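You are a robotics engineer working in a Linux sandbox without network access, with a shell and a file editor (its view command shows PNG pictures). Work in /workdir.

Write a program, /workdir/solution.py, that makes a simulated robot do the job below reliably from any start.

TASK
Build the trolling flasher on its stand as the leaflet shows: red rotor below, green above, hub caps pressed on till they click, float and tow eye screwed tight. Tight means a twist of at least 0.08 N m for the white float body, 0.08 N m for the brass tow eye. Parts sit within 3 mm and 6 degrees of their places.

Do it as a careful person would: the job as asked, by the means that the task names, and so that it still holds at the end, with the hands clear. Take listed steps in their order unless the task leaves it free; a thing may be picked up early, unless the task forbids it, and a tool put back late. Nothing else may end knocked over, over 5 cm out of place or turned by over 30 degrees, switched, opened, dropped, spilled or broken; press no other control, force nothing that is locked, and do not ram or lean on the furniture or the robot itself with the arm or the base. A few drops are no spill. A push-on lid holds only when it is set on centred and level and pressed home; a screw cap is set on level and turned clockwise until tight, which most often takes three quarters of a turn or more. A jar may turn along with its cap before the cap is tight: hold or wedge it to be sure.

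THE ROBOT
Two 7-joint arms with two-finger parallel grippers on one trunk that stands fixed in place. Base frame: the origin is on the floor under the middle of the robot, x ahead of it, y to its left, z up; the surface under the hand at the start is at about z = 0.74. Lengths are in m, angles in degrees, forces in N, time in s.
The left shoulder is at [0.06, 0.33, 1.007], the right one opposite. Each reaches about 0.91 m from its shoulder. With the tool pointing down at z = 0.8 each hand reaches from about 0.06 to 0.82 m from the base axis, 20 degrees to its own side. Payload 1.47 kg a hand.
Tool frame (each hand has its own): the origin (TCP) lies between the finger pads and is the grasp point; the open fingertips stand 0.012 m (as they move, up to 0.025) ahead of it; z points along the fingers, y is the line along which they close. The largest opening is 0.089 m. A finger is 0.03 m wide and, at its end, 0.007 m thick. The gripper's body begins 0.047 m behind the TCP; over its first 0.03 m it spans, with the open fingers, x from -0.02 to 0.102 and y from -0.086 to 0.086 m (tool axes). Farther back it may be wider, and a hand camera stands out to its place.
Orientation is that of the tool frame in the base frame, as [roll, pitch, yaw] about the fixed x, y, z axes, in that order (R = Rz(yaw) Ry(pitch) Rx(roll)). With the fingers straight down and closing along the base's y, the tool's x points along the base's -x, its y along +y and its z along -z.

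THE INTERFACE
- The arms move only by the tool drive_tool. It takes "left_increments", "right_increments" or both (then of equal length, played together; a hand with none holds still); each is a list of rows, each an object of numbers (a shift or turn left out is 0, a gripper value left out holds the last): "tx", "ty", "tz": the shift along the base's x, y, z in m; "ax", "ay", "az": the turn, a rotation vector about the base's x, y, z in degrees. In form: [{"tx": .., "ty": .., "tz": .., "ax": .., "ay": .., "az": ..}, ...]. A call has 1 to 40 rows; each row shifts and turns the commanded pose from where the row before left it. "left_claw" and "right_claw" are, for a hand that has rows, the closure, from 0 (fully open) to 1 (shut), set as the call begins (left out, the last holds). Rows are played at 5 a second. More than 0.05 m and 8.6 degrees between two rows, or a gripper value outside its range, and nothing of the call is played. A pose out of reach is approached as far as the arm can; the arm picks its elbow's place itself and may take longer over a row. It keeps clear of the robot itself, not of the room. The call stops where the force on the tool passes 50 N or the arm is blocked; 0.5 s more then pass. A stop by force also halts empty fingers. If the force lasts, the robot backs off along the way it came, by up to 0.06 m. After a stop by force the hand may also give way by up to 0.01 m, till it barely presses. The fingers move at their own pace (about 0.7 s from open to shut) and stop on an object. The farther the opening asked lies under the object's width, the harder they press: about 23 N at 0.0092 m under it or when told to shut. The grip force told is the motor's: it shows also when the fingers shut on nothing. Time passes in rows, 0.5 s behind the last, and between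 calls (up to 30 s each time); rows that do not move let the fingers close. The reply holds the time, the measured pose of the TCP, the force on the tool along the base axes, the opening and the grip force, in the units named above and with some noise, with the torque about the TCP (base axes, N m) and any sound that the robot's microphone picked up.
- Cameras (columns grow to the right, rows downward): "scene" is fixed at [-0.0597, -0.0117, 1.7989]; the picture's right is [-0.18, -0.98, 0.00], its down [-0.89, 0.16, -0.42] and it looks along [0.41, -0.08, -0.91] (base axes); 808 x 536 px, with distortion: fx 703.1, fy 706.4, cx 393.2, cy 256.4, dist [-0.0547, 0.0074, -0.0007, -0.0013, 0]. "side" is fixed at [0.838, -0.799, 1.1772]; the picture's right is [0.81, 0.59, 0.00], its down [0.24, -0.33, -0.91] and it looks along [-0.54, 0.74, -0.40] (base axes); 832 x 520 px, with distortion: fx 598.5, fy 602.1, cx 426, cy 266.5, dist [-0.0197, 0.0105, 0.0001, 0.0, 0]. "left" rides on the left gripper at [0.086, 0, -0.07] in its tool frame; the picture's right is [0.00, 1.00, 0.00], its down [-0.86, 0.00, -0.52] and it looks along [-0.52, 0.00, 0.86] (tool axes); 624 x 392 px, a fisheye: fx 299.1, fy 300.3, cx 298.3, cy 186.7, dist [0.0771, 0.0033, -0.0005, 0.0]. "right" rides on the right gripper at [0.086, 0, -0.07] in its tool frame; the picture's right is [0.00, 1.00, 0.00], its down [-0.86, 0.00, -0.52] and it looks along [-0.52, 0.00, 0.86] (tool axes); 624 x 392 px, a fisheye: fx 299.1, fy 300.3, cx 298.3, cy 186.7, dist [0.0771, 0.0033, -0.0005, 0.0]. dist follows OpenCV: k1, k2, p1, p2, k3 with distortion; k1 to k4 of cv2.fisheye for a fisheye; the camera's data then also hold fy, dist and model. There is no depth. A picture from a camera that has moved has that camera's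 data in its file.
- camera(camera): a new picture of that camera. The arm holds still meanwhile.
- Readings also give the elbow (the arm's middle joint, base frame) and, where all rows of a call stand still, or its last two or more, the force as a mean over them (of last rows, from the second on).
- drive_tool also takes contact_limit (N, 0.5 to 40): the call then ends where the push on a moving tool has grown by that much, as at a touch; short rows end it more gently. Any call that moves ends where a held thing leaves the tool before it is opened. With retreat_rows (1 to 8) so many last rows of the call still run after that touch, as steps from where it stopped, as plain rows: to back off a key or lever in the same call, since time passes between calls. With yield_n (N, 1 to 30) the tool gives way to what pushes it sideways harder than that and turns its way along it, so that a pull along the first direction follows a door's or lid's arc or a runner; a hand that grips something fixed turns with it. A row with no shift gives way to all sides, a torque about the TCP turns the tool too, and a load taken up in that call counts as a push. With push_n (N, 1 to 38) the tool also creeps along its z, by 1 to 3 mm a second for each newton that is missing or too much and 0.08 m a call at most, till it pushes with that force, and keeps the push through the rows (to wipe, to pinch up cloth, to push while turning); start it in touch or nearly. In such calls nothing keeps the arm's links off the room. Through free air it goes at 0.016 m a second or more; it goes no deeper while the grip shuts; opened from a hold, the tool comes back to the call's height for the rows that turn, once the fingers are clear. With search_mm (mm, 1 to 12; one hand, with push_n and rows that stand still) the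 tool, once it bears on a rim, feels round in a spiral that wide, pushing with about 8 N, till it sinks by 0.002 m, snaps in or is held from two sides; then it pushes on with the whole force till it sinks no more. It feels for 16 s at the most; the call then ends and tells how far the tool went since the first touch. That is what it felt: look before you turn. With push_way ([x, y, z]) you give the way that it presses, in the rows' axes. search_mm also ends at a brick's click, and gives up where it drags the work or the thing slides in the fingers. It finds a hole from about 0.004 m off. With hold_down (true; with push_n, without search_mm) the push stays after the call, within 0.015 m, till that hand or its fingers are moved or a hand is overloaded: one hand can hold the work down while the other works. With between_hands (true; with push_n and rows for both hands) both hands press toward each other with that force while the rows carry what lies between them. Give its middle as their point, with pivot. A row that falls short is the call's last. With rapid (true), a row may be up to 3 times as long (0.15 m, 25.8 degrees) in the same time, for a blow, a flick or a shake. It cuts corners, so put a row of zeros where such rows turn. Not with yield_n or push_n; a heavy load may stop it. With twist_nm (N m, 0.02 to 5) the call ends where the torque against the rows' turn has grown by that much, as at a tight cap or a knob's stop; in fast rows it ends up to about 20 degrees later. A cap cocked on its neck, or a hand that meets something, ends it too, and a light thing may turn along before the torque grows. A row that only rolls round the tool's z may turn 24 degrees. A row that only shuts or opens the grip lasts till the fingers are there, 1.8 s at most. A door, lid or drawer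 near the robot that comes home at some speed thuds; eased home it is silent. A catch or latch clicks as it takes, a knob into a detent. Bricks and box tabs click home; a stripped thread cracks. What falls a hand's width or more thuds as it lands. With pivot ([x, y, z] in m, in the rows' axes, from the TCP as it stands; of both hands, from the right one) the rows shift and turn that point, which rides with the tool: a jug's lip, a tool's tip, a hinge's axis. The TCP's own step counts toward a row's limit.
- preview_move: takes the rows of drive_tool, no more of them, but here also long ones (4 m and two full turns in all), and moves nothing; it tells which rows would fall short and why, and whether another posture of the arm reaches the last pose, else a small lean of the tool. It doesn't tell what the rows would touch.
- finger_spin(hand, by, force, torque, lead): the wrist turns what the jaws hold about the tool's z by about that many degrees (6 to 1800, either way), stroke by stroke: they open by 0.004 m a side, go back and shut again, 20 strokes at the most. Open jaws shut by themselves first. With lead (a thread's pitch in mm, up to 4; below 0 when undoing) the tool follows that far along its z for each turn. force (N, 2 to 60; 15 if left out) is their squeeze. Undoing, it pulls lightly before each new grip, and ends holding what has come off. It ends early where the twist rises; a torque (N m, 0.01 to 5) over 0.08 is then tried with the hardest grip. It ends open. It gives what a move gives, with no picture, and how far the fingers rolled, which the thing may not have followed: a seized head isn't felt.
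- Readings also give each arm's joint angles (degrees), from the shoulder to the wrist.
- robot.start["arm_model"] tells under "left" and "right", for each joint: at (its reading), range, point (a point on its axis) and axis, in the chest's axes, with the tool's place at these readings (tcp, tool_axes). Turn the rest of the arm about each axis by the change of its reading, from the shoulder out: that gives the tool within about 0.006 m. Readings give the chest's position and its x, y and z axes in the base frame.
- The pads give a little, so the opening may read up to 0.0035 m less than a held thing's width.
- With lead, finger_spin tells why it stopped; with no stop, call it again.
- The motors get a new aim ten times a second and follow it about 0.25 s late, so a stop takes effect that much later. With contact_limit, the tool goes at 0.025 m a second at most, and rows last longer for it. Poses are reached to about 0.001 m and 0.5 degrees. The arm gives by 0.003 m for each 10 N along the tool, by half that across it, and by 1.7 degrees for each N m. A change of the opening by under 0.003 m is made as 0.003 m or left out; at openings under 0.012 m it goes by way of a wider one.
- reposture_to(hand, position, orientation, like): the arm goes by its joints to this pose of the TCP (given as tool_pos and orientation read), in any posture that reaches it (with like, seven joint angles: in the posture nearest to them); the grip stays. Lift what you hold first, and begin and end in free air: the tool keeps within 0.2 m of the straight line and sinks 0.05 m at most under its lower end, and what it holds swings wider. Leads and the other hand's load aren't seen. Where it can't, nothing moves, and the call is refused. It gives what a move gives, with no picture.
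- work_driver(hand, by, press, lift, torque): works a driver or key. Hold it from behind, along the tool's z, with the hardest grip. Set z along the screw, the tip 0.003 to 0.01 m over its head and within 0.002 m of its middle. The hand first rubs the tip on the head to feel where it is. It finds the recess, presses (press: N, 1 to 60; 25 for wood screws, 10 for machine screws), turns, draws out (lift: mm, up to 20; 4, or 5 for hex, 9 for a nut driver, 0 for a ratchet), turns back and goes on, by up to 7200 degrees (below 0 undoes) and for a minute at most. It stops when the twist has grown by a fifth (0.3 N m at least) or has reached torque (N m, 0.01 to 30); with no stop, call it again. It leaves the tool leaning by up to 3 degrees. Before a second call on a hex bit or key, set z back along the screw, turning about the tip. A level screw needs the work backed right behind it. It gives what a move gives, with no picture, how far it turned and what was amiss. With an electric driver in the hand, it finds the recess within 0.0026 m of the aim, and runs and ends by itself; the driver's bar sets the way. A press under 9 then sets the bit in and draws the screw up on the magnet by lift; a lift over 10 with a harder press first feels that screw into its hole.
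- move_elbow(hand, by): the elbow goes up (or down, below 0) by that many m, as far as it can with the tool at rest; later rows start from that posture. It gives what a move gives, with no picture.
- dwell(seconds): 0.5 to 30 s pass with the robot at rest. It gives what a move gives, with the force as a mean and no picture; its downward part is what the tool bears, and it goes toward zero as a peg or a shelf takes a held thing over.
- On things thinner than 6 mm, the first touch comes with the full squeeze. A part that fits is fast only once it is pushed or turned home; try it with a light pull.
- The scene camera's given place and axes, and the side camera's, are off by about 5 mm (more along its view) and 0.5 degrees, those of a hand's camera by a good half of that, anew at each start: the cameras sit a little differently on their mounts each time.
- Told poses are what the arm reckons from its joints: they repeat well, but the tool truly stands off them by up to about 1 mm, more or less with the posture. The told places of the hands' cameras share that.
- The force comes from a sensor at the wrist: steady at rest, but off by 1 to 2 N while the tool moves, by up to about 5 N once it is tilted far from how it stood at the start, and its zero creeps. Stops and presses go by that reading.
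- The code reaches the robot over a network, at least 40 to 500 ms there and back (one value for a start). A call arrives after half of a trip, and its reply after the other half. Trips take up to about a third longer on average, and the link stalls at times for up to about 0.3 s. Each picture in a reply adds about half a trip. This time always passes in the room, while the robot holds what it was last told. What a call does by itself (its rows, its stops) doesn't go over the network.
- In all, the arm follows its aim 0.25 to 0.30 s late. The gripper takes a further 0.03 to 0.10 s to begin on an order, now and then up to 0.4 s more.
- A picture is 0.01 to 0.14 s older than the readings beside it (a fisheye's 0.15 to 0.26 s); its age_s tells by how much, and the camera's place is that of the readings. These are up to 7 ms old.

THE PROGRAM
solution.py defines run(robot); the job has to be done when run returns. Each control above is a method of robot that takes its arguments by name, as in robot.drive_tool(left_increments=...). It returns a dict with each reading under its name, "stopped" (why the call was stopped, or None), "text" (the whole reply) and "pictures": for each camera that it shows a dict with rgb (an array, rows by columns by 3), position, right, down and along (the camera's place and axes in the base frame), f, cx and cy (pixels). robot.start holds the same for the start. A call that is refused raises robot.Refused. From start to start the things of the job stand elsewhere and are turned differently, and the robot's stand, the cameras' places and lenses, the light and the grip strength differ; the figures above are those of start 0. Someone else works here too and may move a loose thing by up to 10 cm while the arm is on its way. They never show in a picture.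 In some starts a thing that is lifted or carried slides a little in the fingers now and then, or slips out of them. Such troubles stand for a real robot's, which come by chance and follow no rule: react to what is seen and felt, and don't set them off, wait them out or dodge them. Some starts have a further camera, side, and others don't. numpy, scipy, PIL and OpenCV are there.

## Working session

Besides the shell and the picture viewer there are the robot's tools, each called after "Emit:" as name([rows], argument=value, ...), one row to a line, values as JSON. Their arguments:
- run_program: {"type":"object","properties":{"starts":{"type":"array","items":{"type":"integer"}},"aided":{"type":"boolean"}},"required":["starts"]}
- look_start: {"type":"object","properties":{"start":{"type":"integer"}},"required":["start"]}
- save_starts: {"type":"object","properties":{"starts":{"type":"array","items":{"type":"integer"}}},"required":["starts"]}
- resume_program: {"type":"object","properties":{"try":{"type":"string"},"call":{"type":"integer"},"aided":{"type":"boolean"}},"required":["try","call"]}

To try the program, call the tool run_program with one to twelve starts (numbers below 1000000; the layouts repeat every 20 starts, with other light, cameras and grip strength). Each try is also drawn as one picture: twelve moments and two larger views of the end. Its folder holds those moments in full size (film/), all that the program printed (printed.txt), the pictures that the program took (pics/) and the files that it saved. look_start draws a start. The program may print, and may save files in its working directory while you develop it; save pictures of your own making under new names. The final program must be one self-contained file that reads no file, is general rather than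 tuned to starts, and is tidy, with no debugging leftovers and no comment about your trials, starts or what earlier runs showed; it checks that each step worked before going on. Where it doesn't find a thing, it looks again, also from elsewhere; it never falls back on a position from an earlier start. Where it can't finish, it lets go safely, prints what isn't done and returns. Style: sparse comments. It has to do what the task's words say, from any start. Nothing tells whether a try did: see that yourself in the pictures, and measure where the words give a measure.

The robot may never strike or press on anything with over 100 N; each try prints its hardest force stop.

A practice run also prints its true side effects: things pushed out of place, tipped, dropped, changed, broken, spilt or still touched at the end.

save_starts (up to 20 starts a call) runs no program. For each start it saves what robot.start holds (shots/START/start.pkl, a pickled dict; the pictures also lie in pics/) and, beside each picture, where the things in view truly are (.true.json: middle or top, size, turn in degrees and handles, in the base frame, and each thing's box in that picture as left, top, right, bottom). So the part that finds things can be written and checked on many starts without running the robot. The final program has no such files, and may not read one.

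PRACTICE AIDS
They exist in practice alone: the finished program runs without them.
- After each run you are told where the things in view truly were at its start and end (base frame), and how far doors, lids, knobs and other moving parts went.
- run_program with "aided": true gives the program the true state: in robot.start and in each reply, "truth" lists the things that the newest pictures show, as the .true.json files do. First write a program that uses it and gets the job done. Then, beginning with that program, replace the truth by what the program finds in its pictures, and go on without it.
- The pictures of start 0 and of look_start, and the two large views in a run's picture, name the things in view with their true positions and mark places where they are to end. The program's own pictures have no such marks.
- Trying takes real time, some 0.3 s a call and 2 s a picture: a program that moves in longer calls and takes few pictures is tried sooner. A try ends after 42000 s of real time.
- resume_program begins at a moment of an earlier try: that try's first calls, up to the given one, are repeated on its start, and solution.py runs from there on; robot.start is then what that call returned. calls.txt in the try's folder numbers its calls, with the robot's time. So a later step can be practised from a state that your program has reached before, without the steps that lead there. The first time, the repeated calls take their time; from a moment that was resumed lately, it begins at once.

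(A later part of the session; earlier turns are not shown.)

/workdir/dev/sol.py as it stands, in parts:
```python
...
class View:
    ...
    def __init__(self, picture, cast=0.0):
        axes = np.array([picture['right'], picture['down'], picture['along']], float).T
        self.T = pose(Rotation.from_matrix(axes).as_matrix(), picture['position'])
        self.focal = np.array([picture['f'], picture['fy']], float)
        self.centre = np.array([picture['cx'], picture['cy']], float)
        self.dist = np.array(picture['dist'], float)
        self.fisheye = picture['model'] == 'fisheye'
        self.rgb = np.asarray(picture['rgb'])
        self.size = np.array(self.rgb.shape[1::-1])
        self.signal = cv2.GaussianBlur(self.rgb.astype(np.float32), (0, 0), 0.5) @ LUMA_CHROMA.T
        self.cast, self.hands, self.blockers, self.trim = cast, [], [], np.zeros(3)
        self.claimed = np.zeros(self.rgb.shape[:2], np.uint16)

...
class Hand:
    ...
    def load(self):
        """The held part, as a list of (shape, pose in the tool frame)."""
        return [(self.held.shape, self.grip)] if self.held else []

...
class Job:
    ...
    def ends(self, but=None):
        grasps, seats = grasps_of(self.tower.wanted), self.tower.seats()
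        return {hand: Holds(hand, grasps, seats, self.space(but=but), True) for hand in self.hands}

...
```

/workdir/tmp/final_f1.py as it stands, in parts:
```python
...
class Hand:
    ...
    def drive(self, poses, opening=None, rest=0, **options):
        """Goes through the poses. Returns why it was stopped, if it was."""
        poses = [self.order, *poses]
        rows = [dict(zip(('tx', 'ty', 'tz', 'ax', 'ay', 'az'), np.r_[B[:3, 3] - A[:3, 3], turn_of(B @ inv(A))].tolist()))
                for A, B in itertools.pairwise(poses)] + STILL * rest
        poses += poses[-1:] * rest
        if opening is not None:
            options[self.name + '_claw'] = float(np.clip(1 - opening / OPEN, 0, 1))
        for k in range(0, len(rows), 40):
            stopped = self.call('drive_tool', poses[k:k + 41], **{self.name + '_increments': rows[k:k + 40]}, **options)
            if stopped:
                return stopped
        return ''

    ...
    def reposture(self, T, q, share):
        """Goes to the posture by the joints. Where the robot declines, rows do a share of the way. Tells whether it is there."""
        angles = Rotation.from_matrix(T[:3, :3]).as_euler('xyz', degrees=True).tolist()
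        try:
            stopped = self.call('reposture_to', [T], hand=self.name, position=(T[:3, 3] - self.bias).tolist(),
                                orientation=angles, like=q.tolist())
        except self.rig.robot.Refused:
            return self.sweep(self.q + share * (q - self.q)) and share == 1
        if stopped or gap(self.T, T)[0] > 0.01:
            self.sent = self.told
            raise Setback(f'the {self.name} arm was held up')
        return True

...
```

Emit:
run_program(starts=[142,144,145,146,147,148])

```text
start 142: the program ran to its end; ended at 1051 s after 660 calls; force stops 0; side effects: none; picture: runs/030_start142/film.png
truly, at the start (base frame, m): rigging stand middle [0.574, 0.037, 0.756], turned 75.0 degrees; yellow keel weight middle [0.522, 0.16, 0.783], turned 129.0 degrees; pink spacer bead middle [0.393, 0.284, 0.746], turned 179.0 degrees; pink spacer bead middle [0.458, 0.093, 0.746], turned -159.0 degrees; pink spacer bead middle [0.476, -0.104, 0.758], turned -7.0 degrees; red rotor hub middle [0.49, 0.485, 0.76], turned 110.0 degrees; red leaf vane middle [0.606, 0.433, 0.766], turned 0.0 degrees; red leaf vane middle [0.606, 0.371, 0.766], turned 0.0 degrees; red leaf vane middle [0.606, 0.309, 0.766], turned 0.0 degrees; red leaf vane middle [0.522, 0.258, 0.77], turned 89.0 degrees; green rotor hub middle [0.468, -0.219, 0.764], turned -5.0 degrees; green leaf vane middle [0.607, -0.107, 0.766], turned 0.0 degrees; green leaf vane middle [0.556, -0.247, 0.772], turned 4.0 degrees; green leaf vane middle [0.674, -0.263, 0.752], turned 24.0 degrees; green leaf vane middle [0.522, -0.306, 0.764], turned -8.0 degrees; red hub cap middle [0.49, 0.354, 0.757], turned -90.0 degrees
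truly, at the end (base frame, m): rigging stand middle [0.574, 0.037, 0.756], turned 75.0 degrees; yellow keel weight middle [0.574, 0.038, 0.799], turned 73.0 degrees; pink spacer bead middle [0.574, 0.038, 0.887], turned -87.0 degrees; pink spacer bead middle [0.574, 0.037, 0.794], turned -56.0 degrees; pink spacer bead middle [0.574, 0.038, 0.934], turned -113.0 degrees; red rotor hub middle [0.574, 0.037, 0.812], turned -15.0 degrees; red leaf vane middle [0.588, 0.089, 0.814], turned 75.0 degrees; red leaf vane middle [0.559, -0.014, 0.814], turned -106.0 degrees; red leaf vane middle [0.625, 0.023, 0.814], turned -15.0 degrees; red leaf vane middle [0.522, 0.052, 0.814], turned 164.0 degrees; green rotor hub middle [0.574, 0.038, 0.905], turned -109.0 degrees; green leaf vane middle [0.558, -0.014, 0.906], turned -108.0 degrees; green leaf vane middle [0.523, 0.054, 0.906], turned 162.0 degrees; green leaf vane middle [0.591, 0.088, 0.906], turned 72.0 degrees; green leaf vane middle [0.625, 0.021, 0.906], turned -18.0 degrees; red hub cap middle [0.574, 0.037, 0.83], turned 93.0 degrees
The cap has clicked on.
Screwed tight with 0.41 N m.
The cap has clicked on.
Screwed tight with 0.32 N m.
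The flasher is built.

start 144: the program ran to its end; ended at 1168 s after 690 calls; force stops 0; side effects: none; picture: runs/030_start144/film.png
truly, at the start (base frame, m): rigging stand middle [0.506, -0.059, 0.756], turned -137.0 degrees; yellow keel weight middle [0.46, 0.16, 0.797], turned -90.0 degrees; pink spacer bead middle [0.39, 0.35, 0.758], turned -27.0 degrees; pink spacer bead middle [0.432, 0.113, 0.758], turned -72.0 degrees; pink spacer bead middle [0.448, -0.264, 0.758], turned 2.0 degrees; red rotor hub middle [0.506, 0.395, 0.758], turned 107.0 degrees; red leaf vane middle [0.538, 0.14, 0.764], turned -121.0 degrees; red leaf vane middle [0.556, 0.271, 0.766], turned 0.0 degrees; red leaf vane middle [0.385, 0.423, 0.75], turned 121.0 degrees; red leaf vane middle [0.452, 0.068, 0.75], turned 135.0 degrees; green rotor hub middle [0.437, -0.339, 0.764], turned -150.0 degrees; green leaf vane middle [0.557, -0.207, 0.766], turned 0.0 degrees; green leaf vane middle [0.557, -0.269, 0.766], turned 0.0 degrees; green leaf vane middle [0.393, -0.486, 0.746], turned -149.0 degrees; green leaf vane middle [0.502, -0.448, 0.758], turned -55.0 degrees; red hub cap middle [0.44, 0.254, 0.757], turned -90.0 degrees
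truly, at the end (base frame, m): rigging stand middle [0.506, -0.059, 0.756], turned -137.0 degrees; yellow keel weight middle [0.506, -0.059, 0.799], turned 42.0 degrees; pink spacer bead middle [0.506, -0.059, 0.934], turned 166.0 degrees; pink spacer bead middle [0.506, -0.058, 0.887], turned 83.0 degrees; pink spacer bead middle [0.505, -0.059, 0.794], turned -165.0 degrees; red rotor hub middle [0.506, -0.059, 0.812], turned -48.0 degrees; red leaf vane middle [0.467, -0.095, 0.814], turned -137.0 degrees; red leaf vane middle [0.546, -0.022, 0.814], turned 43.0 degrees; red leaf vane middle [0.543, -0.098, 0.814], turned -48.0 degrees; red leaf vane middle [0.47, -0.019, 0.814], turned 133.0 degrees; green rotor hub middle [0.505, -0.058, 0.905], turned 38.0 degrees; green leaf vane middle [0.463, -0.091, 0.906], turned -143.0 degrees; green leaf vane middle [0.538, -0.101, 0.906], turned -53.0 degrees; green leaf vane middle [0.473, -0.016, 0.906], turned 128.0 degrees; green leaf vane middle [0.548, -0.026, 0.906], turned 38.0 degrees; red hub cap middle [0.506, -0.059, 0.83], turned 23.0 degrees
The cap has clicked on.
Screwed tight with 0.29 N m.
The cap has clicked on.
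Screwed tight with 0.24 N m.
The flasher is built.

start 145: the program ran to its end; ended at 1297 s after 702 calls; force stops 0; side effects: none; picture: runs/030_start145/film.png
truly, at the start (base frame, m): rigging stand middle [0.516, -0.001, 0.756], turned -90.0 degrees; yellow keel weight middle [0.408, 0.082, 0.783], turned 53.0 degrees; pink spacer bead middle [0.438, 0.258, 0.758], turned 115.0 degrees; pink spacer bead middle [0.426, 0.003, 0.746], turned -166.0 degrees; pink spacer bead middle [0.467, -0.213, 0.758], turned -125.0 degrees; red rotor hub middle [0.37, 0.302, 0.763], turned -90.0 degrees; red leaf vane middle [0.569, 0.471, 0.75], turned 3.0 degrees; red leaf vane middle [0.556, 0.321, 0.766], turned 0.0 degrees; red leaf vane middle [0.473, 0.478, 0.75], turned 61.0 degrees; red leaf vane middle [0.494, 0.139, 0.75], turned -13.0 degrees; green rotor hub middle [0.411, -0.349, 0.764], turned 85.0 degrees; green leaf vane middle [0.588, -0.14, 0.762], turned 58.0 degrees; green leaf vane middle [0.48, -0.391, 0.752], turned -110.0 degrees; green leaf vane middle [0.557, -0.281, 0.766], turned 0.0 degrees; green leaf vane middle [0.602, -0.335, 0.762], turned 2.0 degrees; red hub cap middle [0.44, 0.304, 0.757], turned -90.0 degrees
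truly, at the end (base frame, m): rigging stand middle [0.516, -0.001, 0.756], turned -90.0 degrees; yellow keel weight middle [0.516, -0.001, 0.799], turned 88.0 degrees; pink spacer bead middle [0.515, -0.001, 0.934], turned -13.0 degrees; pink spacer bead middle [0.515, -0.001, 0.794], turned 80.0 degrees; pink spacer bead middle [0.516, -0.001, 0.887], turned 10.0 degrees; red rotor hub middle [0.516, -0.001, 0.812], turned -92.0 degrees; red leaf vane middle [0.514, -0.055, 0.814], turned -93.0 degrees; red leaf vane middle [0.569, -0.003, 0.814], turned -2.0 degrees; red leaf vane middle [0.518, 0.052, 0.814], turned 88.0 degrees; red leaf vane middle [0.462, 0.001, 0.814], turned 178.0 degrees; green rotor hub middle [0.516, -0.001, 0.905], turned 178.0 degrees; green leaf vane middle [0.514, -0.055, 0.906], turned -92.0 degrees; green leaf vane middle [0.463, 0.001, 0.906], turned 178.0 degrees; green leaf vane middle [0.57, -0.002, 0.906], turned -2.0 degrees; green leaf vane middle [0.518, 0.053, 0.906], turned 88.0 degrees; red hub cap middle [0.516, -0.001, 0.83], turned -143.0 degrees
The cap has clicked on.
Screwed tight with 0.24 N m.
The cap has clicked on.
Screwed tight with 0.19 N m.
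The flasher is built.

start 146: the program ran to its end; ended at 1351 s after 774 calls; force stops 0; side effects: none; picture: runs/030_start146/film.png
truly, at the start (base frame, m): rigging stand middle [0.338, -0.014, 0.756], turned 104.0 degrees; yellow keel weight middle [0.36, 0.21, 0.797], turned -90.0 degrees; pink spacer bead middle [0.461, 0.18, 0.758], turned 131.0 degrees; pink spacer bead middle [0.31, 0.195, 0.758], turned -90.0 degrees; pink spacer bead middle [0.32, -0.14, 0.758], turned 92.0 degrees; red rotor hub middle [0.364, 0.438, 0.76], turned 172.0 degrees; red leaf vane middle [0.442, 0.441, 0.75], turned 167.0 degrees; red leaf vane middle [0.456, 0.321, 0.766], turned 0.0 degrees; red leaf vane middle [0.456, 0.259, 0.766], turned 0.0 degrees; red leaf vane middle [0.378, 0.142, 0.75], turned 147.0 degrees; green rotor hub middle [0.325, -0.35, 0.764], turned 57.0 degrees; green leaf vane middle [0.478, -0.146, 0.762], turned 47.0 degrees; green leaf vane middle [0.226, -0.364, 0.75], turned -89.0 degrees; green leaf vane middle [0.457, -0.281, 0.766], turned 0.0 degrees; green leaf vane middle [0.457, -0.343, 0.766], turned 0.0 degrees; red hub cap middle [0.34, 0.304, 0.757], turned -90.0 degrees
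truly, at the end (base frame, m): rigging stand middle [0.338, -0.014, 0.756], turned 104.0 degrees; yellow keel weight middle [0.338, -0.014, 0.799], turned 102.0 degrees; pink spacer bead middle [0.338, -0.013, 0.794], turned -137.0 degrees; pink spacer bead middle [0.338, -0.014, 0.887], turned 114.0 degrees; pink spacer bead middle [0.338, -0.014, 0.934], turned 157.0 degrees; red rotor hub middle [0.338, -0.013, 0.812], turned -157.0 degrees; red leaf vane middle [0.317, 0.036, 0.814], turned 113.0 degrees; red leaf vane middle [0.387, 0.008, 0.814], turned 23.0 degrees; red leaf vane middle [0.289, -0.034, 0.814], turned -157.0 degrees; red leaf vane middle [0.359, -0.062, 0.814], turned -68.0 degrees; green rotor hub middle [0.338, -0.014, 0.905], turned 9.0 degrees; green leaf vane middle [0.33, 0.039, 0.906], turned 99.0 degrees; green leaf vane middle [0.346, -0.067, 0.906], turned -81.0 degrees; green leaf vane middle [0.391, -0.006, 0.906], turned 8.0 degrees; green leaf vane middle [0.285, -0.022, 0.906], turned -171.0 degrees; red hub cap middle [0.338, -0.013, 0.83], turned -138.0 degrees
Setback: the red vane had to be moved into the open
Setback: the red cap is not where it was
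The cap has clicked on.
Screwed tight with 0.37 N m.
The cap has clicked on.
Setback: the eye slipped out of the fingers
Screwed tight with 0.21 N m.
The flasher is built.

start 147: the program ran to its end; ended at 1544 s after 818 calls; force stops 0; side effects: none; picture: runs/030_start147/film.png
truly, at the start (base frame, m): rigging stand middle [0.42, -0.02, 0.756], turned 173.0 degrees; yellow keel weight middle [0.436, 0.049, 0.758], turned -74.0 degrees; pink spacer bead middle [0.463, 0.407, 0.746], turned 119.0 degrees; pink spacer bead middle [0.325, 0.078, 0.747], turned 21.0 degrees; pink spacer bead middle [0.31, -0.205, 0.758], turned -90.0 degrees; red rotor hub middle [0.318, 0.331, 0.764], turned -14.0 degrees; red leaf vane middle [0.289, 0.425, 0.75], turned 92.0 degrees; red leaf vane middle [0.456, 0.271, 0.766], turned 0.0 degrees; red leaf vane middle [0.457, 0.209, 0.766], turned 0.0 degrees; red leaf vane middle [0.342, 0.133, 0.759], turned 85.0 degrees; green rotor hub middle [0.292, -0.415, 0.764], turned 170.0 degrees; green leaf vane middle [0.457, -0.207, 0.766], turned 0.0 degrees; green leaf vane middle [0.457, -0.269, 0.766], turned 0.0 degrees; green leaf vane middle [0.457, -0.331, 0.766], turned 0.0 degrees; green leaf vane middle [0.524, -0.398, 0.758], turned 38.0 degrees; red hub cap middle [0.34, 0.254, 0.757], turned -90.0 degrees
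truly, at the end (base frame, m): rigging stand middle [0.42, -0.02, 0.756], turned 173.0 degrees; yellow keel weight middle [0.42, -0.02, 0.799], turned -9.0 degrees; pink spacer bead middle [0.42, -0.02, 0.934], turned 13.0 degrees; red rotor hub middle [0.42, -0.02, 0.812], turned -11.0 degrees; red leaf vane middle [0.431, 0.033, 0.814], turned 79.0 degrees; red leaf vane middle [0.473, -0.03, 0.814], turned -11.0 degrees; red leaf vane middle [0.368, -0.01, 0.814], turned 169.0 degrees; red leaf vane middle [0.411, -0.072, 0.814], turned -101.0 degrees; green rotor hub middle [0.42, -0.019, 0.905], turned 89.0 degrees; green leaf vane middle [0.421, 0.034, 0.907], turned 90.0 degrees; green leaf vane middle [0.474, -0.021, 0.907], turned -1.0 degrees; green leaf vane middle [0.367, -0.019, 0.907], turned 179.0 degrees; green leaf vane middle [0.419, -0.073, 0.907], turned -91.0 degrees; red hub cap middle [0.42, -0.02, 0.83], turned 112.0 degrees; green hub cap middle [0.42, -0.019, 0.922], turned 62.0 degrees; white float body middle [0.42, -0.02, 0.892], turned 100.0 degrees
Setback: the fingers missed the red vane
Setback: the red vane had to be moved into the open
The cap has clicked on.
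Screwed tight with 0.35 N m.
Setback: the green hub slipped out of the fingers
Setback: the green vane slipped out of the fingers
The cap has clicked on.
Screwed tight with 0.40 N m.
The flasher is built.

start 148: the program ran to its end; ended at 1263 s after 746 calls; force stops 0; side effects: none; picture: runs/030_start148/film.png
truly, at the start (base frame, m): rigging stand middle [0.447, 0.083, 0.756], turned 87.0 degrees; yellow keel weight middle [0.46, 0.31, 0.797], turned -90.0 degrees; pink spacer bead middle [0.496, 0.36, 0.758], turned -113.0 degrees; pink spacer bead middle [0.412, 0.186, 0.746], turned 147.0 degrees; pink spacer bead middle [0.344, -0.058, 0.746], turned 134.0 degrees; red rotor hub middle [0.39, 0.547, 0.758], turned 53.0 degrees; red leaf vane middle [0.355, 0.411, 0.752], turned -140.0 degrees; red leaf vane middle [0.556, 0.421, 0.766], turned 0.0 degrees; red leaf vane middle [0.54, 0.304, 0.771], turned 161.0 degrees; red leaf vane middle [0.558, 0.204, 0.75], turned -38.0 degrees; green rotor hub middle [0.359, -0.29, 0.759], turned 145.0 degrees; green leaf vane middle [0.54, -0.043, 0.762], turned 121.0 degrees; green leaf vane middle [0.521, -0.282, 0.761], turned -138.0 degrees; green leaf vane middle [0.557, -0.181, 0.766], turned 0.0 degrees; green leaf vane middle [0.346, -0.192, 0.75], turned 88.0 degrees; red hub cap middle [0.44, 0.404, 0.757], turned -90.0 degrees
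truly, at the end (base frame, m): rigging stand middle [0.447, 0.083, 0.756], turned 87.0 degrees; yellow keel weight middle [0.447, 0.083, 0.799], turned 85.0 degrees; pink spacer bead middle [0.447, 0.083, 0.934], turned -142.0 degrees; pink spacer bead middle [0.447, 0.084, 0.794], turned 6.0 degrees; pink spacer bead middle [0.447, 0.083, 0.887], turned -172.0 degrees; red rotor hub middle [0.447, 0.084, 0.812], turned 174.0 degrees; red leaf vane middle [0.452, 0.137, 0.814], turned 85.0 degrees; red leaf vane middle [0.5, 0.079, 0.814], turned -6.0 degrees; red leaf vane middle [0.442, 0.031, 0.814], turned -96.0 degrees; red leaf vane middle [0.394, 0.089, 0.814], turned 174.0 degrees; green rotor hub middle [0.447, 0.083, 0.905], turned 91.0 degrees; green leaf vane middle [0.445, 0.136, 0.906], turned 92.0 degrees; green leaf vane middle [0.393, 0.082, 0.906], turned -179.0 degrees; green leaf vane middle [0.447, 0.029, 0.907], turned -90.0 degrees; green leaf vane middle [0.5, 0.084, 0.906], turned 1.0 degrees; red hub cap middle [0.447, 0.084, 0.83], turned 147.0 degrees
The cap has clicked on.
Screwed tight with 0.48 N m.
Setback: the green vane had to be moved into the open
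The cap has clicked on.
Screwed tight with 0.30 N m.
The flasher is built.
```

```bash
cd /workdir; cmp solution.py tmp/final_f1.py && echo same; ls runs/030_start147/pics | tail -8; ls runs/030_start147/film | tail -8; cat dev/mont.py
```

```text
same
810_left.json
810_left.png
811_right.json
811_right.png
873_left.json
873_left.png
874_right.json
874_right.png
04_276s.png
05_384s.png
06_586s.png
07_770s.png
08_911s.png
09_1123s.png
10_1285s.png
11_1544s.png
import sys,glob,cv2,numpy as np,re
# mont.py RUN PATTERN [lo hi] [cols] -> tmp/m.jpg
run,pat=sys.argv[1:3]; lo,hi=(int(sys.argv[3]),int(sys.argv[4])) if len(sys.argv)>4 else (0,9999); W=int(sys.argv[5]) if len(sys.argv)>5 else 1440
F=[f for f in sorted(glob.glob(f'/workdir/runs/{run}/show_*.jpg')) if re.search(pat,f.split('/')[-1]) and lo<=int(f.split('show_')[1][:4])<=hi]
rows=[[]]
for f in F:
    im=cv2.imread(f)
    if rows[-1] and sum(i.shape[1] for i in rows[-1])+im.shape[1]>W: rows.append([])
    rows[-1].append(im)
w=max(sum(i.shape[1] for i in r) for r in rows); out=[]
for r in rows:
    h=max(i.shape[0] for i in r); x=np.hstack([np.pad(i,((0,h-i.shape[0]),(0,0),(0,0))) for i in r]); out.append(np.pad(x,((0,0),(0,w-x.shape[1]),(0,0))))
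cv2.imwrite('/workdir/tmp/m.jpg',np.vstack(out),[cv2.IMWRITE_JPEG_QUALITY,92]); print(len(F),np.vstack(out).shape)
```

```bash
cd /workdir; cat > dev/ends.py <<'EOF'
# ends.py BATCH -> tmp/m.jpg : per try, the last hand pictures that show the tower from the side, cropped round it
import sys,glob,json,cv2,numpy as np,re
stands=dict(zip(sys.argv[2::3],zip(map(float,sys.argv[3::3]),map(float,sys.argv[4::3]))))
rows=[]
for s,(x,y) in stands.items():
    F=sorted(glob.glob(f'/workdir/runs/{sys.argv[1]}_start{s}/pics/*_[lr]*.png'),key=lambda f:int(f.split('/')[-1].split('_')[0]))
    tiles=[]
    for f in F[::-1]:
        j=json.load(open(f[:-4]+'.json')); R=np.array([j['right'],j['down'],j['along']]); 
        def pr(p):
            q=R@(np.array(p)-j['position']); r=np.hypot(*q[:2]); t=np.arctan2(r,q[2]); t=t*(1+j['dist'][0]*t*t); return q[:2]/r*t*j['f']+[j['cx'],j['cy']]
        c=pr([x,y,0.90]); im=cv2.imread(f)
        if not (60<c[0]<564 and 30<c[1]<362): continue
        M=np.array([[1.2,0,180-1.2*c[0]],[0,1.2,170-1.2*c[1]]]); t=cv2.warpAffine(im,M,(360,340),flags=cv2.INTER_CUBIC)
        cv2.putText(t,s+' '+f.split('/')[-1][:-4],(4,16),0,0.5,(0,255,255),1); tiles.append(t)
        if len(tiles)==2: break
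    rows.append(np.hstack(tiles[::-1]+[np.zeros((340,360,3),np.uint8)]*(2-len(tiles))))
rows+= [rows[0]*0]*(len(rows)%2)
cv2.imwrite('/workdir/tmp/m.jpg',np.vstack([np.hstack(rows[k:k+2]) for k in range(0,len(rows),2)]),[cv2.IMWRITE_JPEG_QUALITY,92])
EOF
python dev/ends.py 030 142 0.574 0.037 144 0.506 -0.059 145 0.516 -0.001 146 0.338 -0.014 147 0.42 -0.02 148 0.447 0.083
```

```text
(no output)
```

View /workdir/tmp/m.jpg

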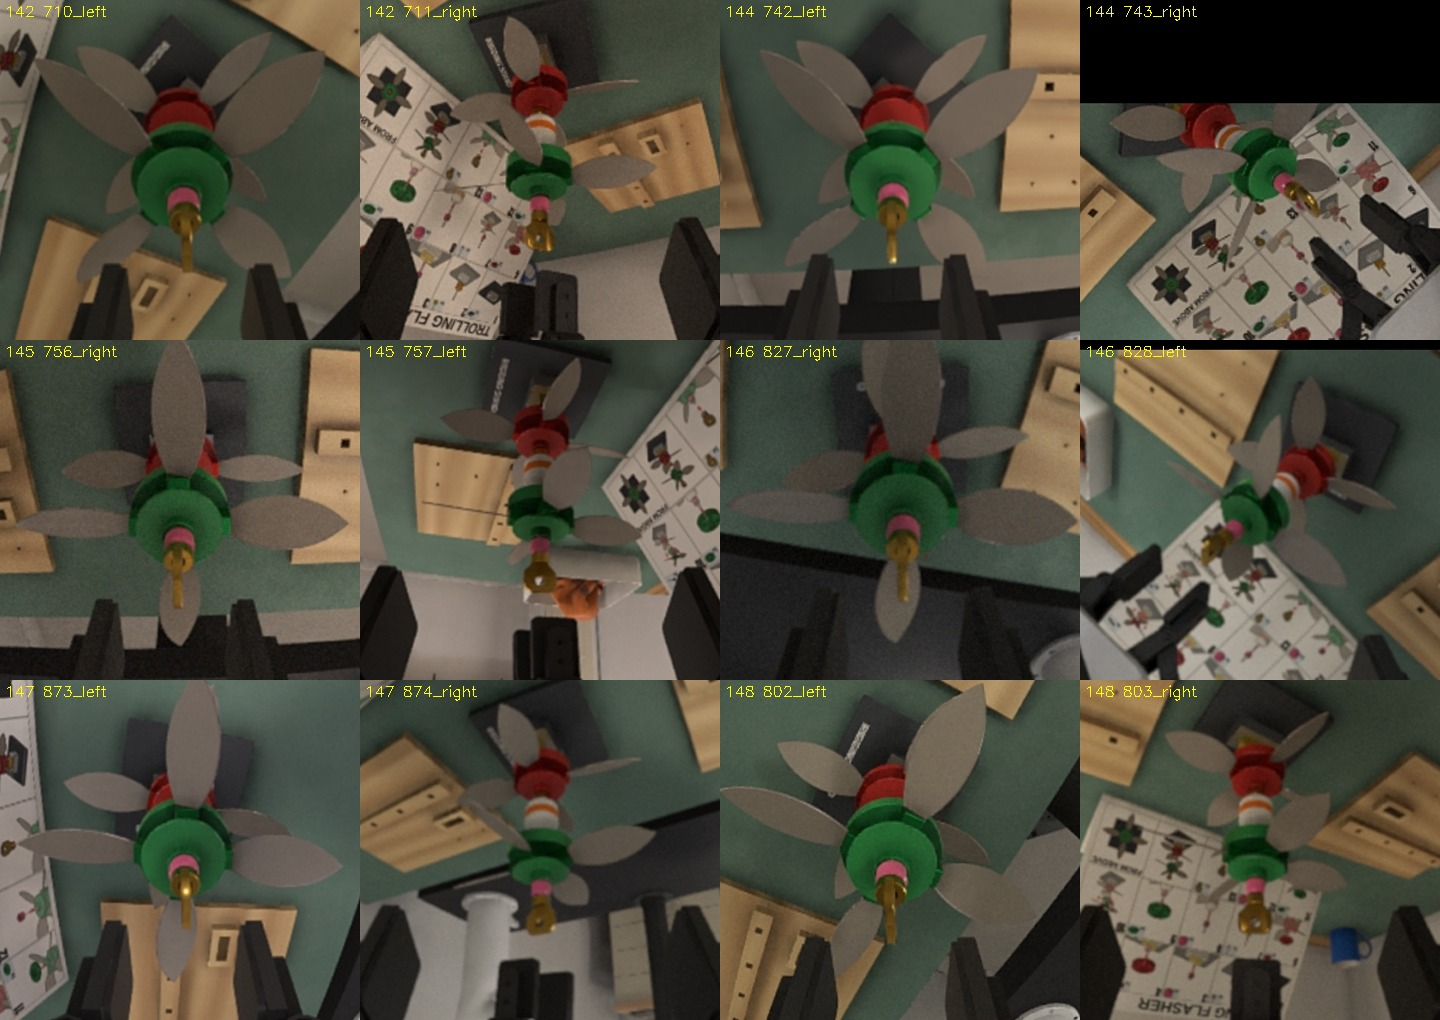

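View /workdir/runs/030_start147/film.png

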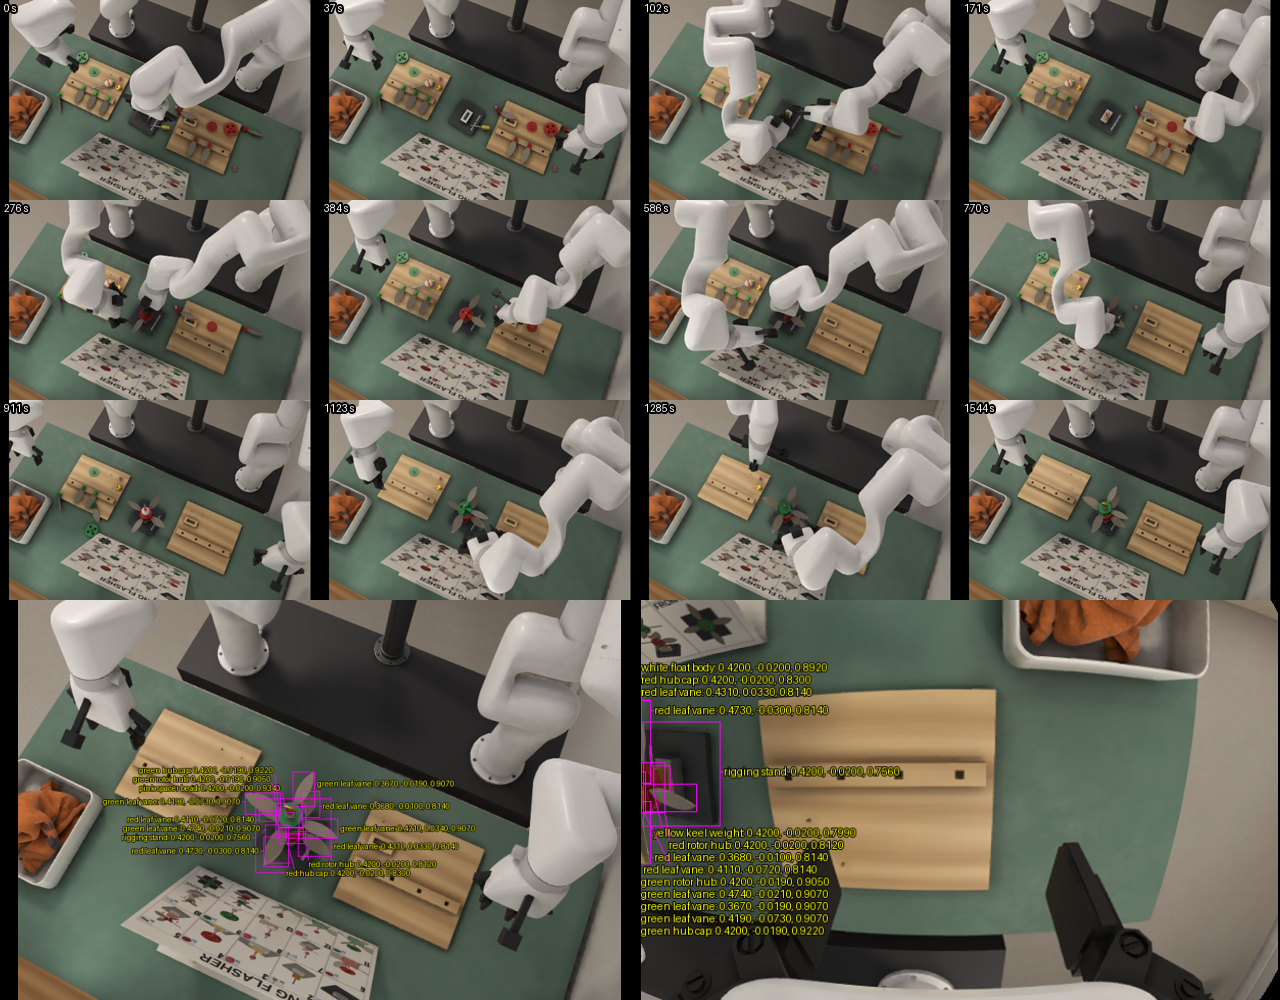

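Emit:
run_program(starts=[149,150,151,152,154,155])

```text
start 149: the program ran to its end; ended at 1236 s after 662 calls; force stops 0; side effects: none; picture: runs/031_start149/film.png
truly, at the start (base frame, m): rigging stand middle [0.492, 0.014, 0.756], turned 173.0 degrees; yellow keel weight middle [0.476, 0.148, 0.746], turned -14.0 degrees; pink spacer bead middle [0.578, 0.482, 0.746], turned 91.0 degrees; pink spacer bead middle [0.46, 0.146, 0.746], turned 72.0 degrees; pink spacer bead middle [0.464, -0.129, 0.758], turned -136.0 degrees; red rotor hub middle [0.442, 0.501, 0.752], turned 91.0 degrees; red leaf vane middle [0.427, 0.374, 0.752], turned -113.0 degrees; red leaf vane middle [0.606, 0.371, 0.766], turned 0.0 degrees; red leaf vane middle [0.407, 0.225, 0.752], turned 175.0 degrees; red leaf vane middle [0.606, 0.247, 0.766], turned 0.0 degrees; green rotor hub middle [0.446, -0.323, 0.764], turned 156.0 degrees; green leaf vane middle [0.607, -0.107, 0.766], turned 0.0 degrees; green leaf vane middle [0.607, -0.169, 0.766], turned 0.0 degrees; green leaf vane middle [0.607, -0.231, 0.766], turned 0.0 degrees; green leaf vane middle [0.564, -0.28, 0.765], turned 178.0 degrees; red hub cap middle [0.49, 0.354, 0.757], turned -90.0 degrees
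truly, at the end (base frame, m): rigging stand middle [0.492, 0.014, 0.756], turned 173.0 degrees; yellow keel weight middle [0.492, 0.014, 0.799], turned 171.0 degrees; pink spacer bead middle [0.492, 0.014, 0.794], turned 46.0 degrees; pink spacer bead middle [0.492, 0.014, 0.934], turned 49.0 degrees; red rotor hub middle [0.492, 0.014, 0.812], turned 172.0 degrees; red leaf vane middle [0.44, 0.021, 0.814], turned 171.0 degrees; red leaf vane middle [0.5, 0.067, 0.814], turned 82.0 degrees; red leaf vane middle [0.484, -0.039, 0.814], turned -99.0 degrees; red leaf vane middle [0.546, 0.006, 0.814], turned -8.0 degrees; green rotor hub middle [0.492, 0.014, 0.905], turned -92.0 degrees; green leaf vane middle [0.494, 0.068, 0.907], turned 88.0 degrees; green leaf vane middle [0.438, 0.016, 0.906], turned 178.0 degrees; green leaf vane middle [0.545, 0.012, 0.907], turned -2.0 degrees; green leaf vane middle [0.489, -0.039, 0.906], turned -93.0 degrees; red hub cap middle [0.492, 0.014, 0.83], turned 136.0 degrees; green hub cap middle [0.492, 0.014, 0.922], turned -1.0 degrees
The cap has clicked on.
Screwed tight with 0.40 N m.
The cap has clicked on.
Setback: the fingers missed the eye
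Screwed tight with 0.46 N m.
The flasher is built.

start 150: the program ran to its end; ended at 974 s after 584 calls; force stops 0; side effects: fl float on the floor; picture: runs/031_start150/film.png
truly, at the start (base frame, m): rigging stand middle [0.342, 0.011, 0.756], turned 180.0 degrees; yellow keel weight middle [0.419, 0.103, 0.783], turned 12.0 degrees; pink spacer bead middle [0.29, 0.252, 0.758], turned -171.0 degrees; pink spacer bead middle [0.336, 0.195, 0.758], turned -163.0 degrees; pink spacer bead middle [0.31, -0.155, 0.758], turned -90.0 degrees; red rotor hub middle [0.385, 0.399, 0.764], turned 43.0 degrees; red leaf vane middle [0.503, 0.477, 0.753], turned 26.0 degrees; red leaf vane middle [0.471, 0.309, 0.766], turned -6.0 degrees; red leaf vane middle [0.465, 0.247, 0.766], turned -6.0 degrees; red leaf vane middle [0.458, 0.185, 0.766], turned -6.0 degrees; green rotor hub middle [0.289, -0.39, 0.761], turned -77.0 degrees; green leaf vane middle [0.457, -0.157, 0.766], turned 0.0 degrees; green leaf vane middle [0.457, -0.219, 0.766], turned 0.0 degrees; green leaf vane middle [0.457, -0.281, 0.766], turned 0.0 degrees; green leaf vane middle [0.457, -0.343, 0.766], turned 0.0 degrees; red hub cap middle [0.353, 0.304, 0.757], turned -96.0 degrees
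truly, at the end (base frame, m): rigging stand middle [0.342, 0.011, 0.756], turned 180.0 degrees; yellow keel weight middle [0.342, 0.011, 0.799], turned 0.0 degrees; pink spacer bead middle [0.343, 0.011, 0.794], turned -159.0 degrees; pink spacer bead middle [0.335, 0.196, 0.758], turned -163.0 degrees; pink spacer bead middle [0.31, -0.155, 0.758], turned -90.0 degrees; red rotor hub middle [0.343, 0.011, 0.812], turned -9.0 degrees; red leaf vane middle [0.334, -0.042, 0.814], turned -100.0 degrees; red leaf vane middle [0.29, 0.016, 0.814], turned 177.0 degrees; red leaf vane middle [0.396, 0.002, 0.814], turned -9.0 degrees; red leaf vane middle [0.352, 0.064, 0.814], turned 81.0 degrees; green rotor hub middle [0.289, -0.39, 0.761], turned -77.0 degrees; green leaf vane middle [0.457, -0.157, 0.766], turned 0.0 degrees; green leaf vane middle [0.457, -0.219, 0.766], turned 0.0 degrees; green leaf vane middle [0.457, -0.281, 0.766], turned 0.0 degrees; green leaf vane middle [0.457, -0.343, 0.766], turned 0.0 degrees; red hub cap middle [0.343, 0.011, 0.83], turned -3.0 degrees
Setback: the red vane slipped out of the fingers
The cap has clicked on.
Setback: the fingers missed the part to be turned
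Setback: there is no float to be had
Setback: there is no float to be had
Setback: there is no float to be had
Setback: there is no float to be had
Setback: there is no float to be had
Setback: there is no float to be had
Setback: there is no float to be had
Setback: there is no float to be had
Not done: float, bead, green hub, green vane, green vane, green vane, green vane, green cap, bead, eye (there is no float to be had)

start 151: the program ran to its end; ended at 1263 s after 693 calls; force stops 0; side effects: none; picture: runs/031_start151/film.png
truly, at the start (base frame, m): rigging stand middle [0.418, 0.061, 0.756], turned -90.0 degrees; yellow keel weight middle [0.453, 0.186, 0.783], turned -53.0 degrees; pink spacer bead middle [0.458, 0.456, 0.758], turned -51.0 degrees; pink spacer bead middle [0.391, 0.156, 0.746], turned -55.0 degrees; pink spacer bead middle [0.329, -0.085, 0.758], turned -125.0 degrees; red rotor hub middle [0.32, 0.339, 0.761], turned -90.0 degrees; red leaf vane middle [0.561, 0.504, 0.753], turned 9.0 degrees; red leaf vane middle [0.516, 0.361, 0.766], turned -4.0 degrees; red leaf vane middle [0.511, 0.299, 0.766], turned -4.0 degrees; red leaf vane middle [0.506, 0.238, 0.766], turned -4.0 degrees; green rotor hub middle [0.309, -0.287, 0.76], turned -26.0 degrees; green leaf vane middle [0.507, -0.107, 0.766], turned 0.0 degrees; green leaf vane middle [0.507, -0.169, 0.766], turned 0.0 degrees; green leaf vane middle [0.507, -0.231, 0.766], turned 0.0 degrees; green leaf vane middle [0.383, -0.347, 0.752], turned -97.0 degrees; red hub cap middle [0.398, 0.353, 0.757], turned -94.0 degrees
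truly, at the end (base frame, m): rigging stand middle [0.418, 0.061, 0.756], turned -90.0 degrees; yellow keel weight middle [0.418, 0.06, 0.799], turned 88.0 degrees; pink spacer bead middle [0.418, 0.061, 0.934], turned 110.0 degrees; pink spacer bead middle [0.419, 0.061, 0.887], turned 88.0 degrees; pink spacer bead middle [0.418, 0.061, 0.794], turned -120.0 degrees; red rotor hub middle [0.419, 0.06, 0.812], turned -95.0 degrees; red leaf vane middle [0.414, 0.007, 0.814], turned -95.0 degrees; red leaf vane middle [0.472, 0.056, 0.814], turned -4.0 degrees; red leaf vane middle [0.423, 0.114, 0.814], turned 86.0 degrees; red leaf vane middle [0.365, 0.065, 0.814], turned 175.0 degrees; green rotor hub middle [0.419, 0.06, 0.905], turned -93.0 degrees; green leaf vane middle [0.416, 0.007, 0.906], turned -93.0 degrees; green leaf vane middle [0.365, 0.063, 0.907], turned 177.0 degrees; green leaf vane middle [0.472, 0.058, 0.906], turned -3.0 degrees; green leaf vane middle [0.421, 0.114, 0.906], turned 88.0 degrees; red hub cap middle [0.419, 0.06, 0.83], turned -18.0 degrees
The cap has clicked on.
Screwed tight with 0.19 N m.
The cap has clicked on.
Setback: the bead is not where it was
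Setback: the eye had to be moved into the open
Screwed tight with 0.35 N m.
The flasher is built.

start 152: the program ran to its end; ended at 1332 s after 810 calls; force stops 0; side effects: none; picture: runs/031_start152/film.png
truly, at the start (base frame, m): rigging stand middle [0.42, 0.07, 0.756], turned -71.0 degrees; yellow keel weight middle [0.407, 0.142, 0.754], turned -167.0 degrees; pink spacer bead middle [0.331, 0.33, 0.758], turned 149.0 degrees; pink spacer bead middle [0.434, 0.232, 0.758], turned 156.0 degrees; pink spacer bead middle [0.435, -0.163, 0.758], turned 12.0 degrees; red rotor hub middle [0.367, 0.463, 0.764], turned 28.0 degrees; red leaf vane middle [0.459, 0.462, 0.762], turned 54.0 degrees; red leaf vane middle [0.506, 0.371, 0.766], turned 0.0 degrees; red leaf vane middle [0.506, 0.309, 0.766], turned 0.0 degrees; red leaf vane middle [0.506, 0.247, 0.766], turned 0.0 degrees; green rotor hub middle [0.327, -0.338, 0.762], turned -78.0 degrees; green leaf vane middle [0.309, -0.08, 0.75], turned 97.0 degrees; green leaf vane middle [0.507, -0.169, 0.766], turned 0.0 degrees; green leaf vane middle [0.469, -0.258, 0.764], turned -144.0 degrees; green leaf vane middle [0.301, -0.249, 0.752], turned 169.0 degrees; red hub cap middle [0.39, 0.354, 0.757], turned -90.0 degrees
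truly, at the end (base frame, m): rigging stand middle [0.421, 0.07, 0.756], turned -71.0 degrees; yellow keel weight middle [0.421, 0.07, 0.799], turned -72.0 degrees; pink spacer bead middle [0.421, 0.07, 0.887], turned 168.0 degrees; pink spacer bead middle [0.42, 0.07, 0.934], turned -41.0 degrees; pink spacer bead middle [0.42, 0.07, 0.794], turned 146.0 degrees; red rotor hub middle [0.421, 0.069, 0.812], turned -172.0 degrees; red leaf vane middle [0.414, 0.123, 0.814], turned 98.0 degrees; red leaf vane middle [0.429, 0.017, 0.814], turned -81.0 degrees; red leaf vane middle [0.368, 0.062, 0.814], turned -172.0 degrees; red leaf vane middle [0.475, 0.077, 0.814], turned 8.0 degrees; green rotor hub middle [0.42, 0.069, 0.905], turned -169.0 degrees; green leaf vane middle [0.43, 0.017, 0.906], turned -79.0 degrees; green leaf vane middle [0.473, 0.079, 0.906], turned 10.0 degrees; green leaf vane middle [0.367, 0.059, 0.906], turned -169.0 degrees; green leaf vane middle [0.41, 0.122, 0.906], turned 101.0 degrees; red hub cap middle [0.421, 0.069, 0.83], turned 162.0 degrees
Setback: the red vane has slid in the fingers
Setback: the red vane cannot be handed over as it is held
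Setback: the red vane is not where it was
The cap has clicked on.
Screwed tight with 0.34 N m.
Setback: the green vane is not where it was
Setback: the fingers missed the green vane
The cap has clicked on.
Screwed tight with 0.19 N m.
The flasher is built.

start 154: the program ran to its end; ended at 1325 s after 697 calls; force stops 0; side effects: none; picture: runs/031_start154/film.png
truly, at the start (base frame, m): rigging stand middle [0.548, 0.025, 0.756], turned 163.0 degrees; yellow keel weight middle [0.49, 0.136, 0.783], turned 146.0 degrees; pink spacer bead middle [0.466, 0.433, 0.746], turned 142.0 degrees; pink spacer bead middle [0.447, 0.105, 0.746], turned -55.0 degrees; pink spacer bead middle [0.389, -0.14, 0.758], turned -5.0 degrees; red rotor hub middle [0.362, 0.35, 0.761], turned -76.0 degrees; red leaf vane middle [0.558, 0.474, 0.75], turned 96.0 degrees; red leaf vane middle [0.556, 0.321, 0.766], turned 0.0 degrees; red leaf vane middle [0.361, 0.243, 0.75], turned 63.0 degrees; red leaf vane middle [0.557, 0.197, 0.766], turned 0.0 degrees; green rotor hub middle [0.356, -0.365, 0.759], turned -158.0 degrees; green leaf vane middle [0.544, -0.151, 0.766], turned 5.0 degrees; green leaf vane middle [0.55, -0.213, 0.766], turned 5.0 degrees; green leaf vane middle [0.324, -0.283, 0.75], turned -173.0 degrees; green leaf vane middle [0.543, -0.331, 0.765], turned -97.0 degrees; red hub cap middle [0.44, 0.304, 0.757], turned -90.0 degrees
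truly, at the end (base frame, m): rigging stand middle [0.548, 0.025, 0.756], turned 163.0 degrees; yellow keel weight middle [0.548, 0.024, 0.799], turned 161.0 degrees; pink spacer bead middle [0.549, 0.024, 0.794], turned 111.0 degrees; pink spacer bead middle [0.548, 0.025, 0.934], turned -139.0 degrees; red rotor hub middle [0.549, 0.025, 0.812], turned -17.0 degrees; red leaf vane middle [0.498, 0.04, 0.814], turned 163.0 degrees; red leaf vane middle [0.6, 0.009, 0.814], turned -18.0 degrees; red leaf vane middle [0.534, -0.026, 0.814], turned -107.0 degrees; red leaf vane middle [0.565, 0.076, 0.814], turned 73.0 degrees; green rotor hub middle [0.548, 0.025, 0.905], turned 168.0 degrees; green leaf vane middle [0.496, 0.036, 0.906], turned 168.0 degrees; green leaf vane middle [0.537, -0.028, 0.906], turned -102.0 degrees; green leaf vane middle [0.601, 0.013, 0.906], turned -13.0 degrees; green leaf vane middle [0.56, 0.077, 0.906], turned 78.0 degrees; red hub cap middle [0.549, 0.025, 0.83], turned 127.0 degrees; green hub cap middle [0.548, 0.025, 0.922], turned -50.0 degrees
The cap has clicked on.
Screwed tight with 0.19 N m.
Setback: the green vane had to be moved into the open
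The cap has clicked on.
Screwed tight with 0.40 N m.
The flasher is built.

start 155: the program ran to its end; ended at 1086 s after 684 calls; force stops 0; side effects: none; picture: runs/031_start155/film.png
truly, at the start (base frame, m): rigging stand middle [0.435, 0.057, 0.756], turned 34.0 degrees; yellow keel weight middle [0.357, 0.211, 0.795], turned -105.0 degrees; pink spacer bead middle [0.298, 0.298, 0.758], turned -104.0 degrees; pink spacer bead middle [0.393, 0.191, 0.746], turned -167.0 degrees; pink spacer bead middle [0.285, -0.082, 0.758], turned -2.0 degrees; red rotor hub middle [0.327, 0.436, 0.764], turned 13.0 degrees; red leaf vane middle [0.52, 0.453, 0.75], turned -91.0 degrees; red leaf vane middle [0.456, 0.371, 0.766], turned 0.0 degrees; red leaf vane middle [0.456, 0.309, 0.766], turned 0.0 degrees; red leaf vane middle [0.456, 0.247, 0.766], turned 0.0 degrees; green rotor hub middle [0.27, -0.322, 0.763], turned -175.0 degrees; green leaf vane middle [0.452, -0.084, 0.762], turned 92.0 degrees; green leaf vane middle [0.457, -0.169, 0.766], turned 0.0 degrees; green leaf vane middle [0.457, -0.231, 0.766], turned 0.0 degrees; green leaf vane middle [0.457, -0.293, 0.766], turned 0.0 degrees; red hub cap middle [0.34, 0.354, 0.757], turned -90.0 degrees
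truly, at the end (base frame, m): rigging stand middle [0.435, 0.057, 0.756], turned 34.0 degrees; yellow keel weight middle [0.435, 0.057, 0.799], turned 33.0 degrees; pink spacer bead middle [0.435, 0.057, 0.934], turned -105.0 degrees; pink spacer bead middle [0.435, 0.057, 0.887], turned 128.0 degrees; red rotor hub middle [0.435, 0.057, 0.812], turned -148.0 degrees; red leaf vane middle [0.408, 0.103, 0.814], turned 121.0 degrees; red leaf vane middle [0.39, 0.029, 0.814], turned -148.0 degrees; red leaf vane middle [0.481, 0.086, 0.814], turned 32.0 degrees; red leaf vane middle [0.464, 0.012, 0.814], turned -58.0 degrees; green rotor hub middle [0.435, 0.057, 0.905], turned 117.0 degrees; green leaf vane middle [0.387, 0.033, 0.906], turned -154.0 degrees; green leaf vane middle [0.411, 0.104, 0.907], turned 117.0 degrees; green leaf vane middle [0.483, 0.082, 0.906], turned 28.0 degrees; green leaf vane middle [0.46, 0.009, 0.906], turned -62.0 degrees; red hub cap middle [0.435, 0.057, 0.83], turned 102.0 degrees; green hub cap middle [0.435, 0.057, 0.922], turned 79.0 degrees
The cap has clicked on.
Screwed tight with 0.18 N m.
The cap has clicked on.
Setback: the fingers missed the eye
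Screwed tight with 0.38 N m.
The flasher is built.
```

```bash
cd /workdir; cmp solution.py tmp/final_f1.py && echo same; awk '{print $1,$2,$4}' runs/031_start150/calls.txt | awk '$2>440 && $2<680' | tr '\n' ';' | sed 's/drive_tool/d/g; s/camera/CAM/g; s/reposture_to/rep/g' | cut -c1-3500; echo; ls runs/031_start150/film; ls runs/031_start150/pics | grep png | awk -F_ '$1>270 && $1<460' | tr '\n' ' '
```

```text
same
279 442.3 d;280 443.5 d;281 444.7 d;282 444.9 CAM;283 445.2 CAM;284 446.9 d;285 448.5 rep;286 448.7 CAM;287 450.9 rep;288 451.1 CAM;289 457.1 rep;290 458.6 d;291 458.8 CAM;292 460.2 d;293 463.0 d;294 464.4 d;295 465.3 d;296 469.0 rep;297 472.2 rep;298 473.6 d;299 475.0 d;300 477.5 rep;301 477.7 CAM;302 478.1 CAM;303 480.7 d;304 482.5 d;305 483.8 d;306 487.0 d;307 489.2 d;308 490.1 d;309 491.3 d;310 494.3 d;311 495.5 d;312 496.6 d;313 497.8 d;314 500.4 rep;315 502.9 rep;316 505.1 d;317 505.3 CAM;318 506.6 d;319 508.1 rep;320 508.3 CAM;321 510.3 rep;322 510.5 CAM;323 512.4 rep;324 512.6 CAM;325 514.9 rep;326 515.1 CAM;327 517.5 rep;328 517.8 CAM;329 519.5 d;330 522.1 rep;331 523.5 d;332 523.7 CAM;333 526.1 d;334 527.7 rep;335 528.0 CAM;336 530.6 rep;337 530.8 CAM;338 533.5 rep;339 533.7 CAM;340 536.1 rep;341 536.3 CAM;342 538.8 rep;343 539.0 CAM;344 539.4 CAM;345 556.3 rep;346 557.5 d;347 557.7 CAM;348 561.0 d;349 563.5 rep;350 563.8 CAM;351 566.5 d;352 568.4 rep;353 568.7 CAM;354 570.2 rep;355 570.5 CAM;356 572.2 rep;357 572.4 CAM;358 574.0 rep;359 574.2 CAM;360 576.3 rep;361 576.5 CAM;362 578.8 rep;363 579.1 CAM;364 582.6 rep;365 582.8 CAM;366 585.0 rep;367 585.3 CAM;368 587.7 rep;369 588.0 CAM;370 589.5 rep;371 589.7 CAM;372 591.7 rep;373 591.9 CAM;374 594.3 rep;375 594.6 CAM;376 594.9 CAM;377 610.7 rep;378 612.7 d;379 612.9 CAM;380 615.4 d;381 618.0 rep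;382 618.2 CAM;383 621.3 d;384 623.2 rep;385 623.4 CAM;386 625.1 rep;387 625.3 CAM;388 627.9 rep;389 628.2 CAM;390 630.7 rep;391 630.9 CAM;392 633.0 rep;393 633.3 CAM;394 634.9 rep;395 635.1 CAM;396 638.5 rep;397 638.7 CAM;398 640.2 d;399 642.4 rep;400 642.7 CAM;401 645.2 rep;402 645.5 CAM;403 647.1 rep;404 647.3 CAM;405 649.5 rep;406 649.8 CAM;407 652.2 rep;408 652.4 CAM;409 652.8 CAM;410 670.0 rep;411 671.2 d;412 671.4 CAM;413 674.7 d;414 677.2 rep;415 677.5 CAM;

00_0s.png
01_33s.png
02_90s.png
03_151s.png
04_213s.png
05_283s.png
06_394s.png
07_539s.png
08_688s.png
09_810s.png
10_888s.png
11_974s.png
280_left.png 281_right.png 287_left.png 288_right.png 291_left.png 293_left.png 295_left.png 307_left.png 308_right.png 319_left.png 320_right.png 323_right.png 325_right.png 328_right.png 339_right.png 340_left.png 356_left.png 359_left.png 361_left.png 363_left.png 365_left.png 368_left.png 372_right.png 375_right.png 377_right.png 379_right.png 381_right.png 383_right.png 384_scene.png 387_left.png 390_left.png 394_left.png 396_left.png 398_left.png 400_left.png 402_left.png 404_left.png 406_right.png 408_right.png 410_right.png 412_right.png 414_right.png 416_right.png 417_scene.png 420_left.png 423_left.png 426_left.png 428_left.png 431_left.png 433_left.png 435_left.png 437_left.png 439_right.png 442_right.png 444_right.png 446_right.png 448_right.png 450_right.png 451_scene.png 454_left.png 457_left.png 
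```

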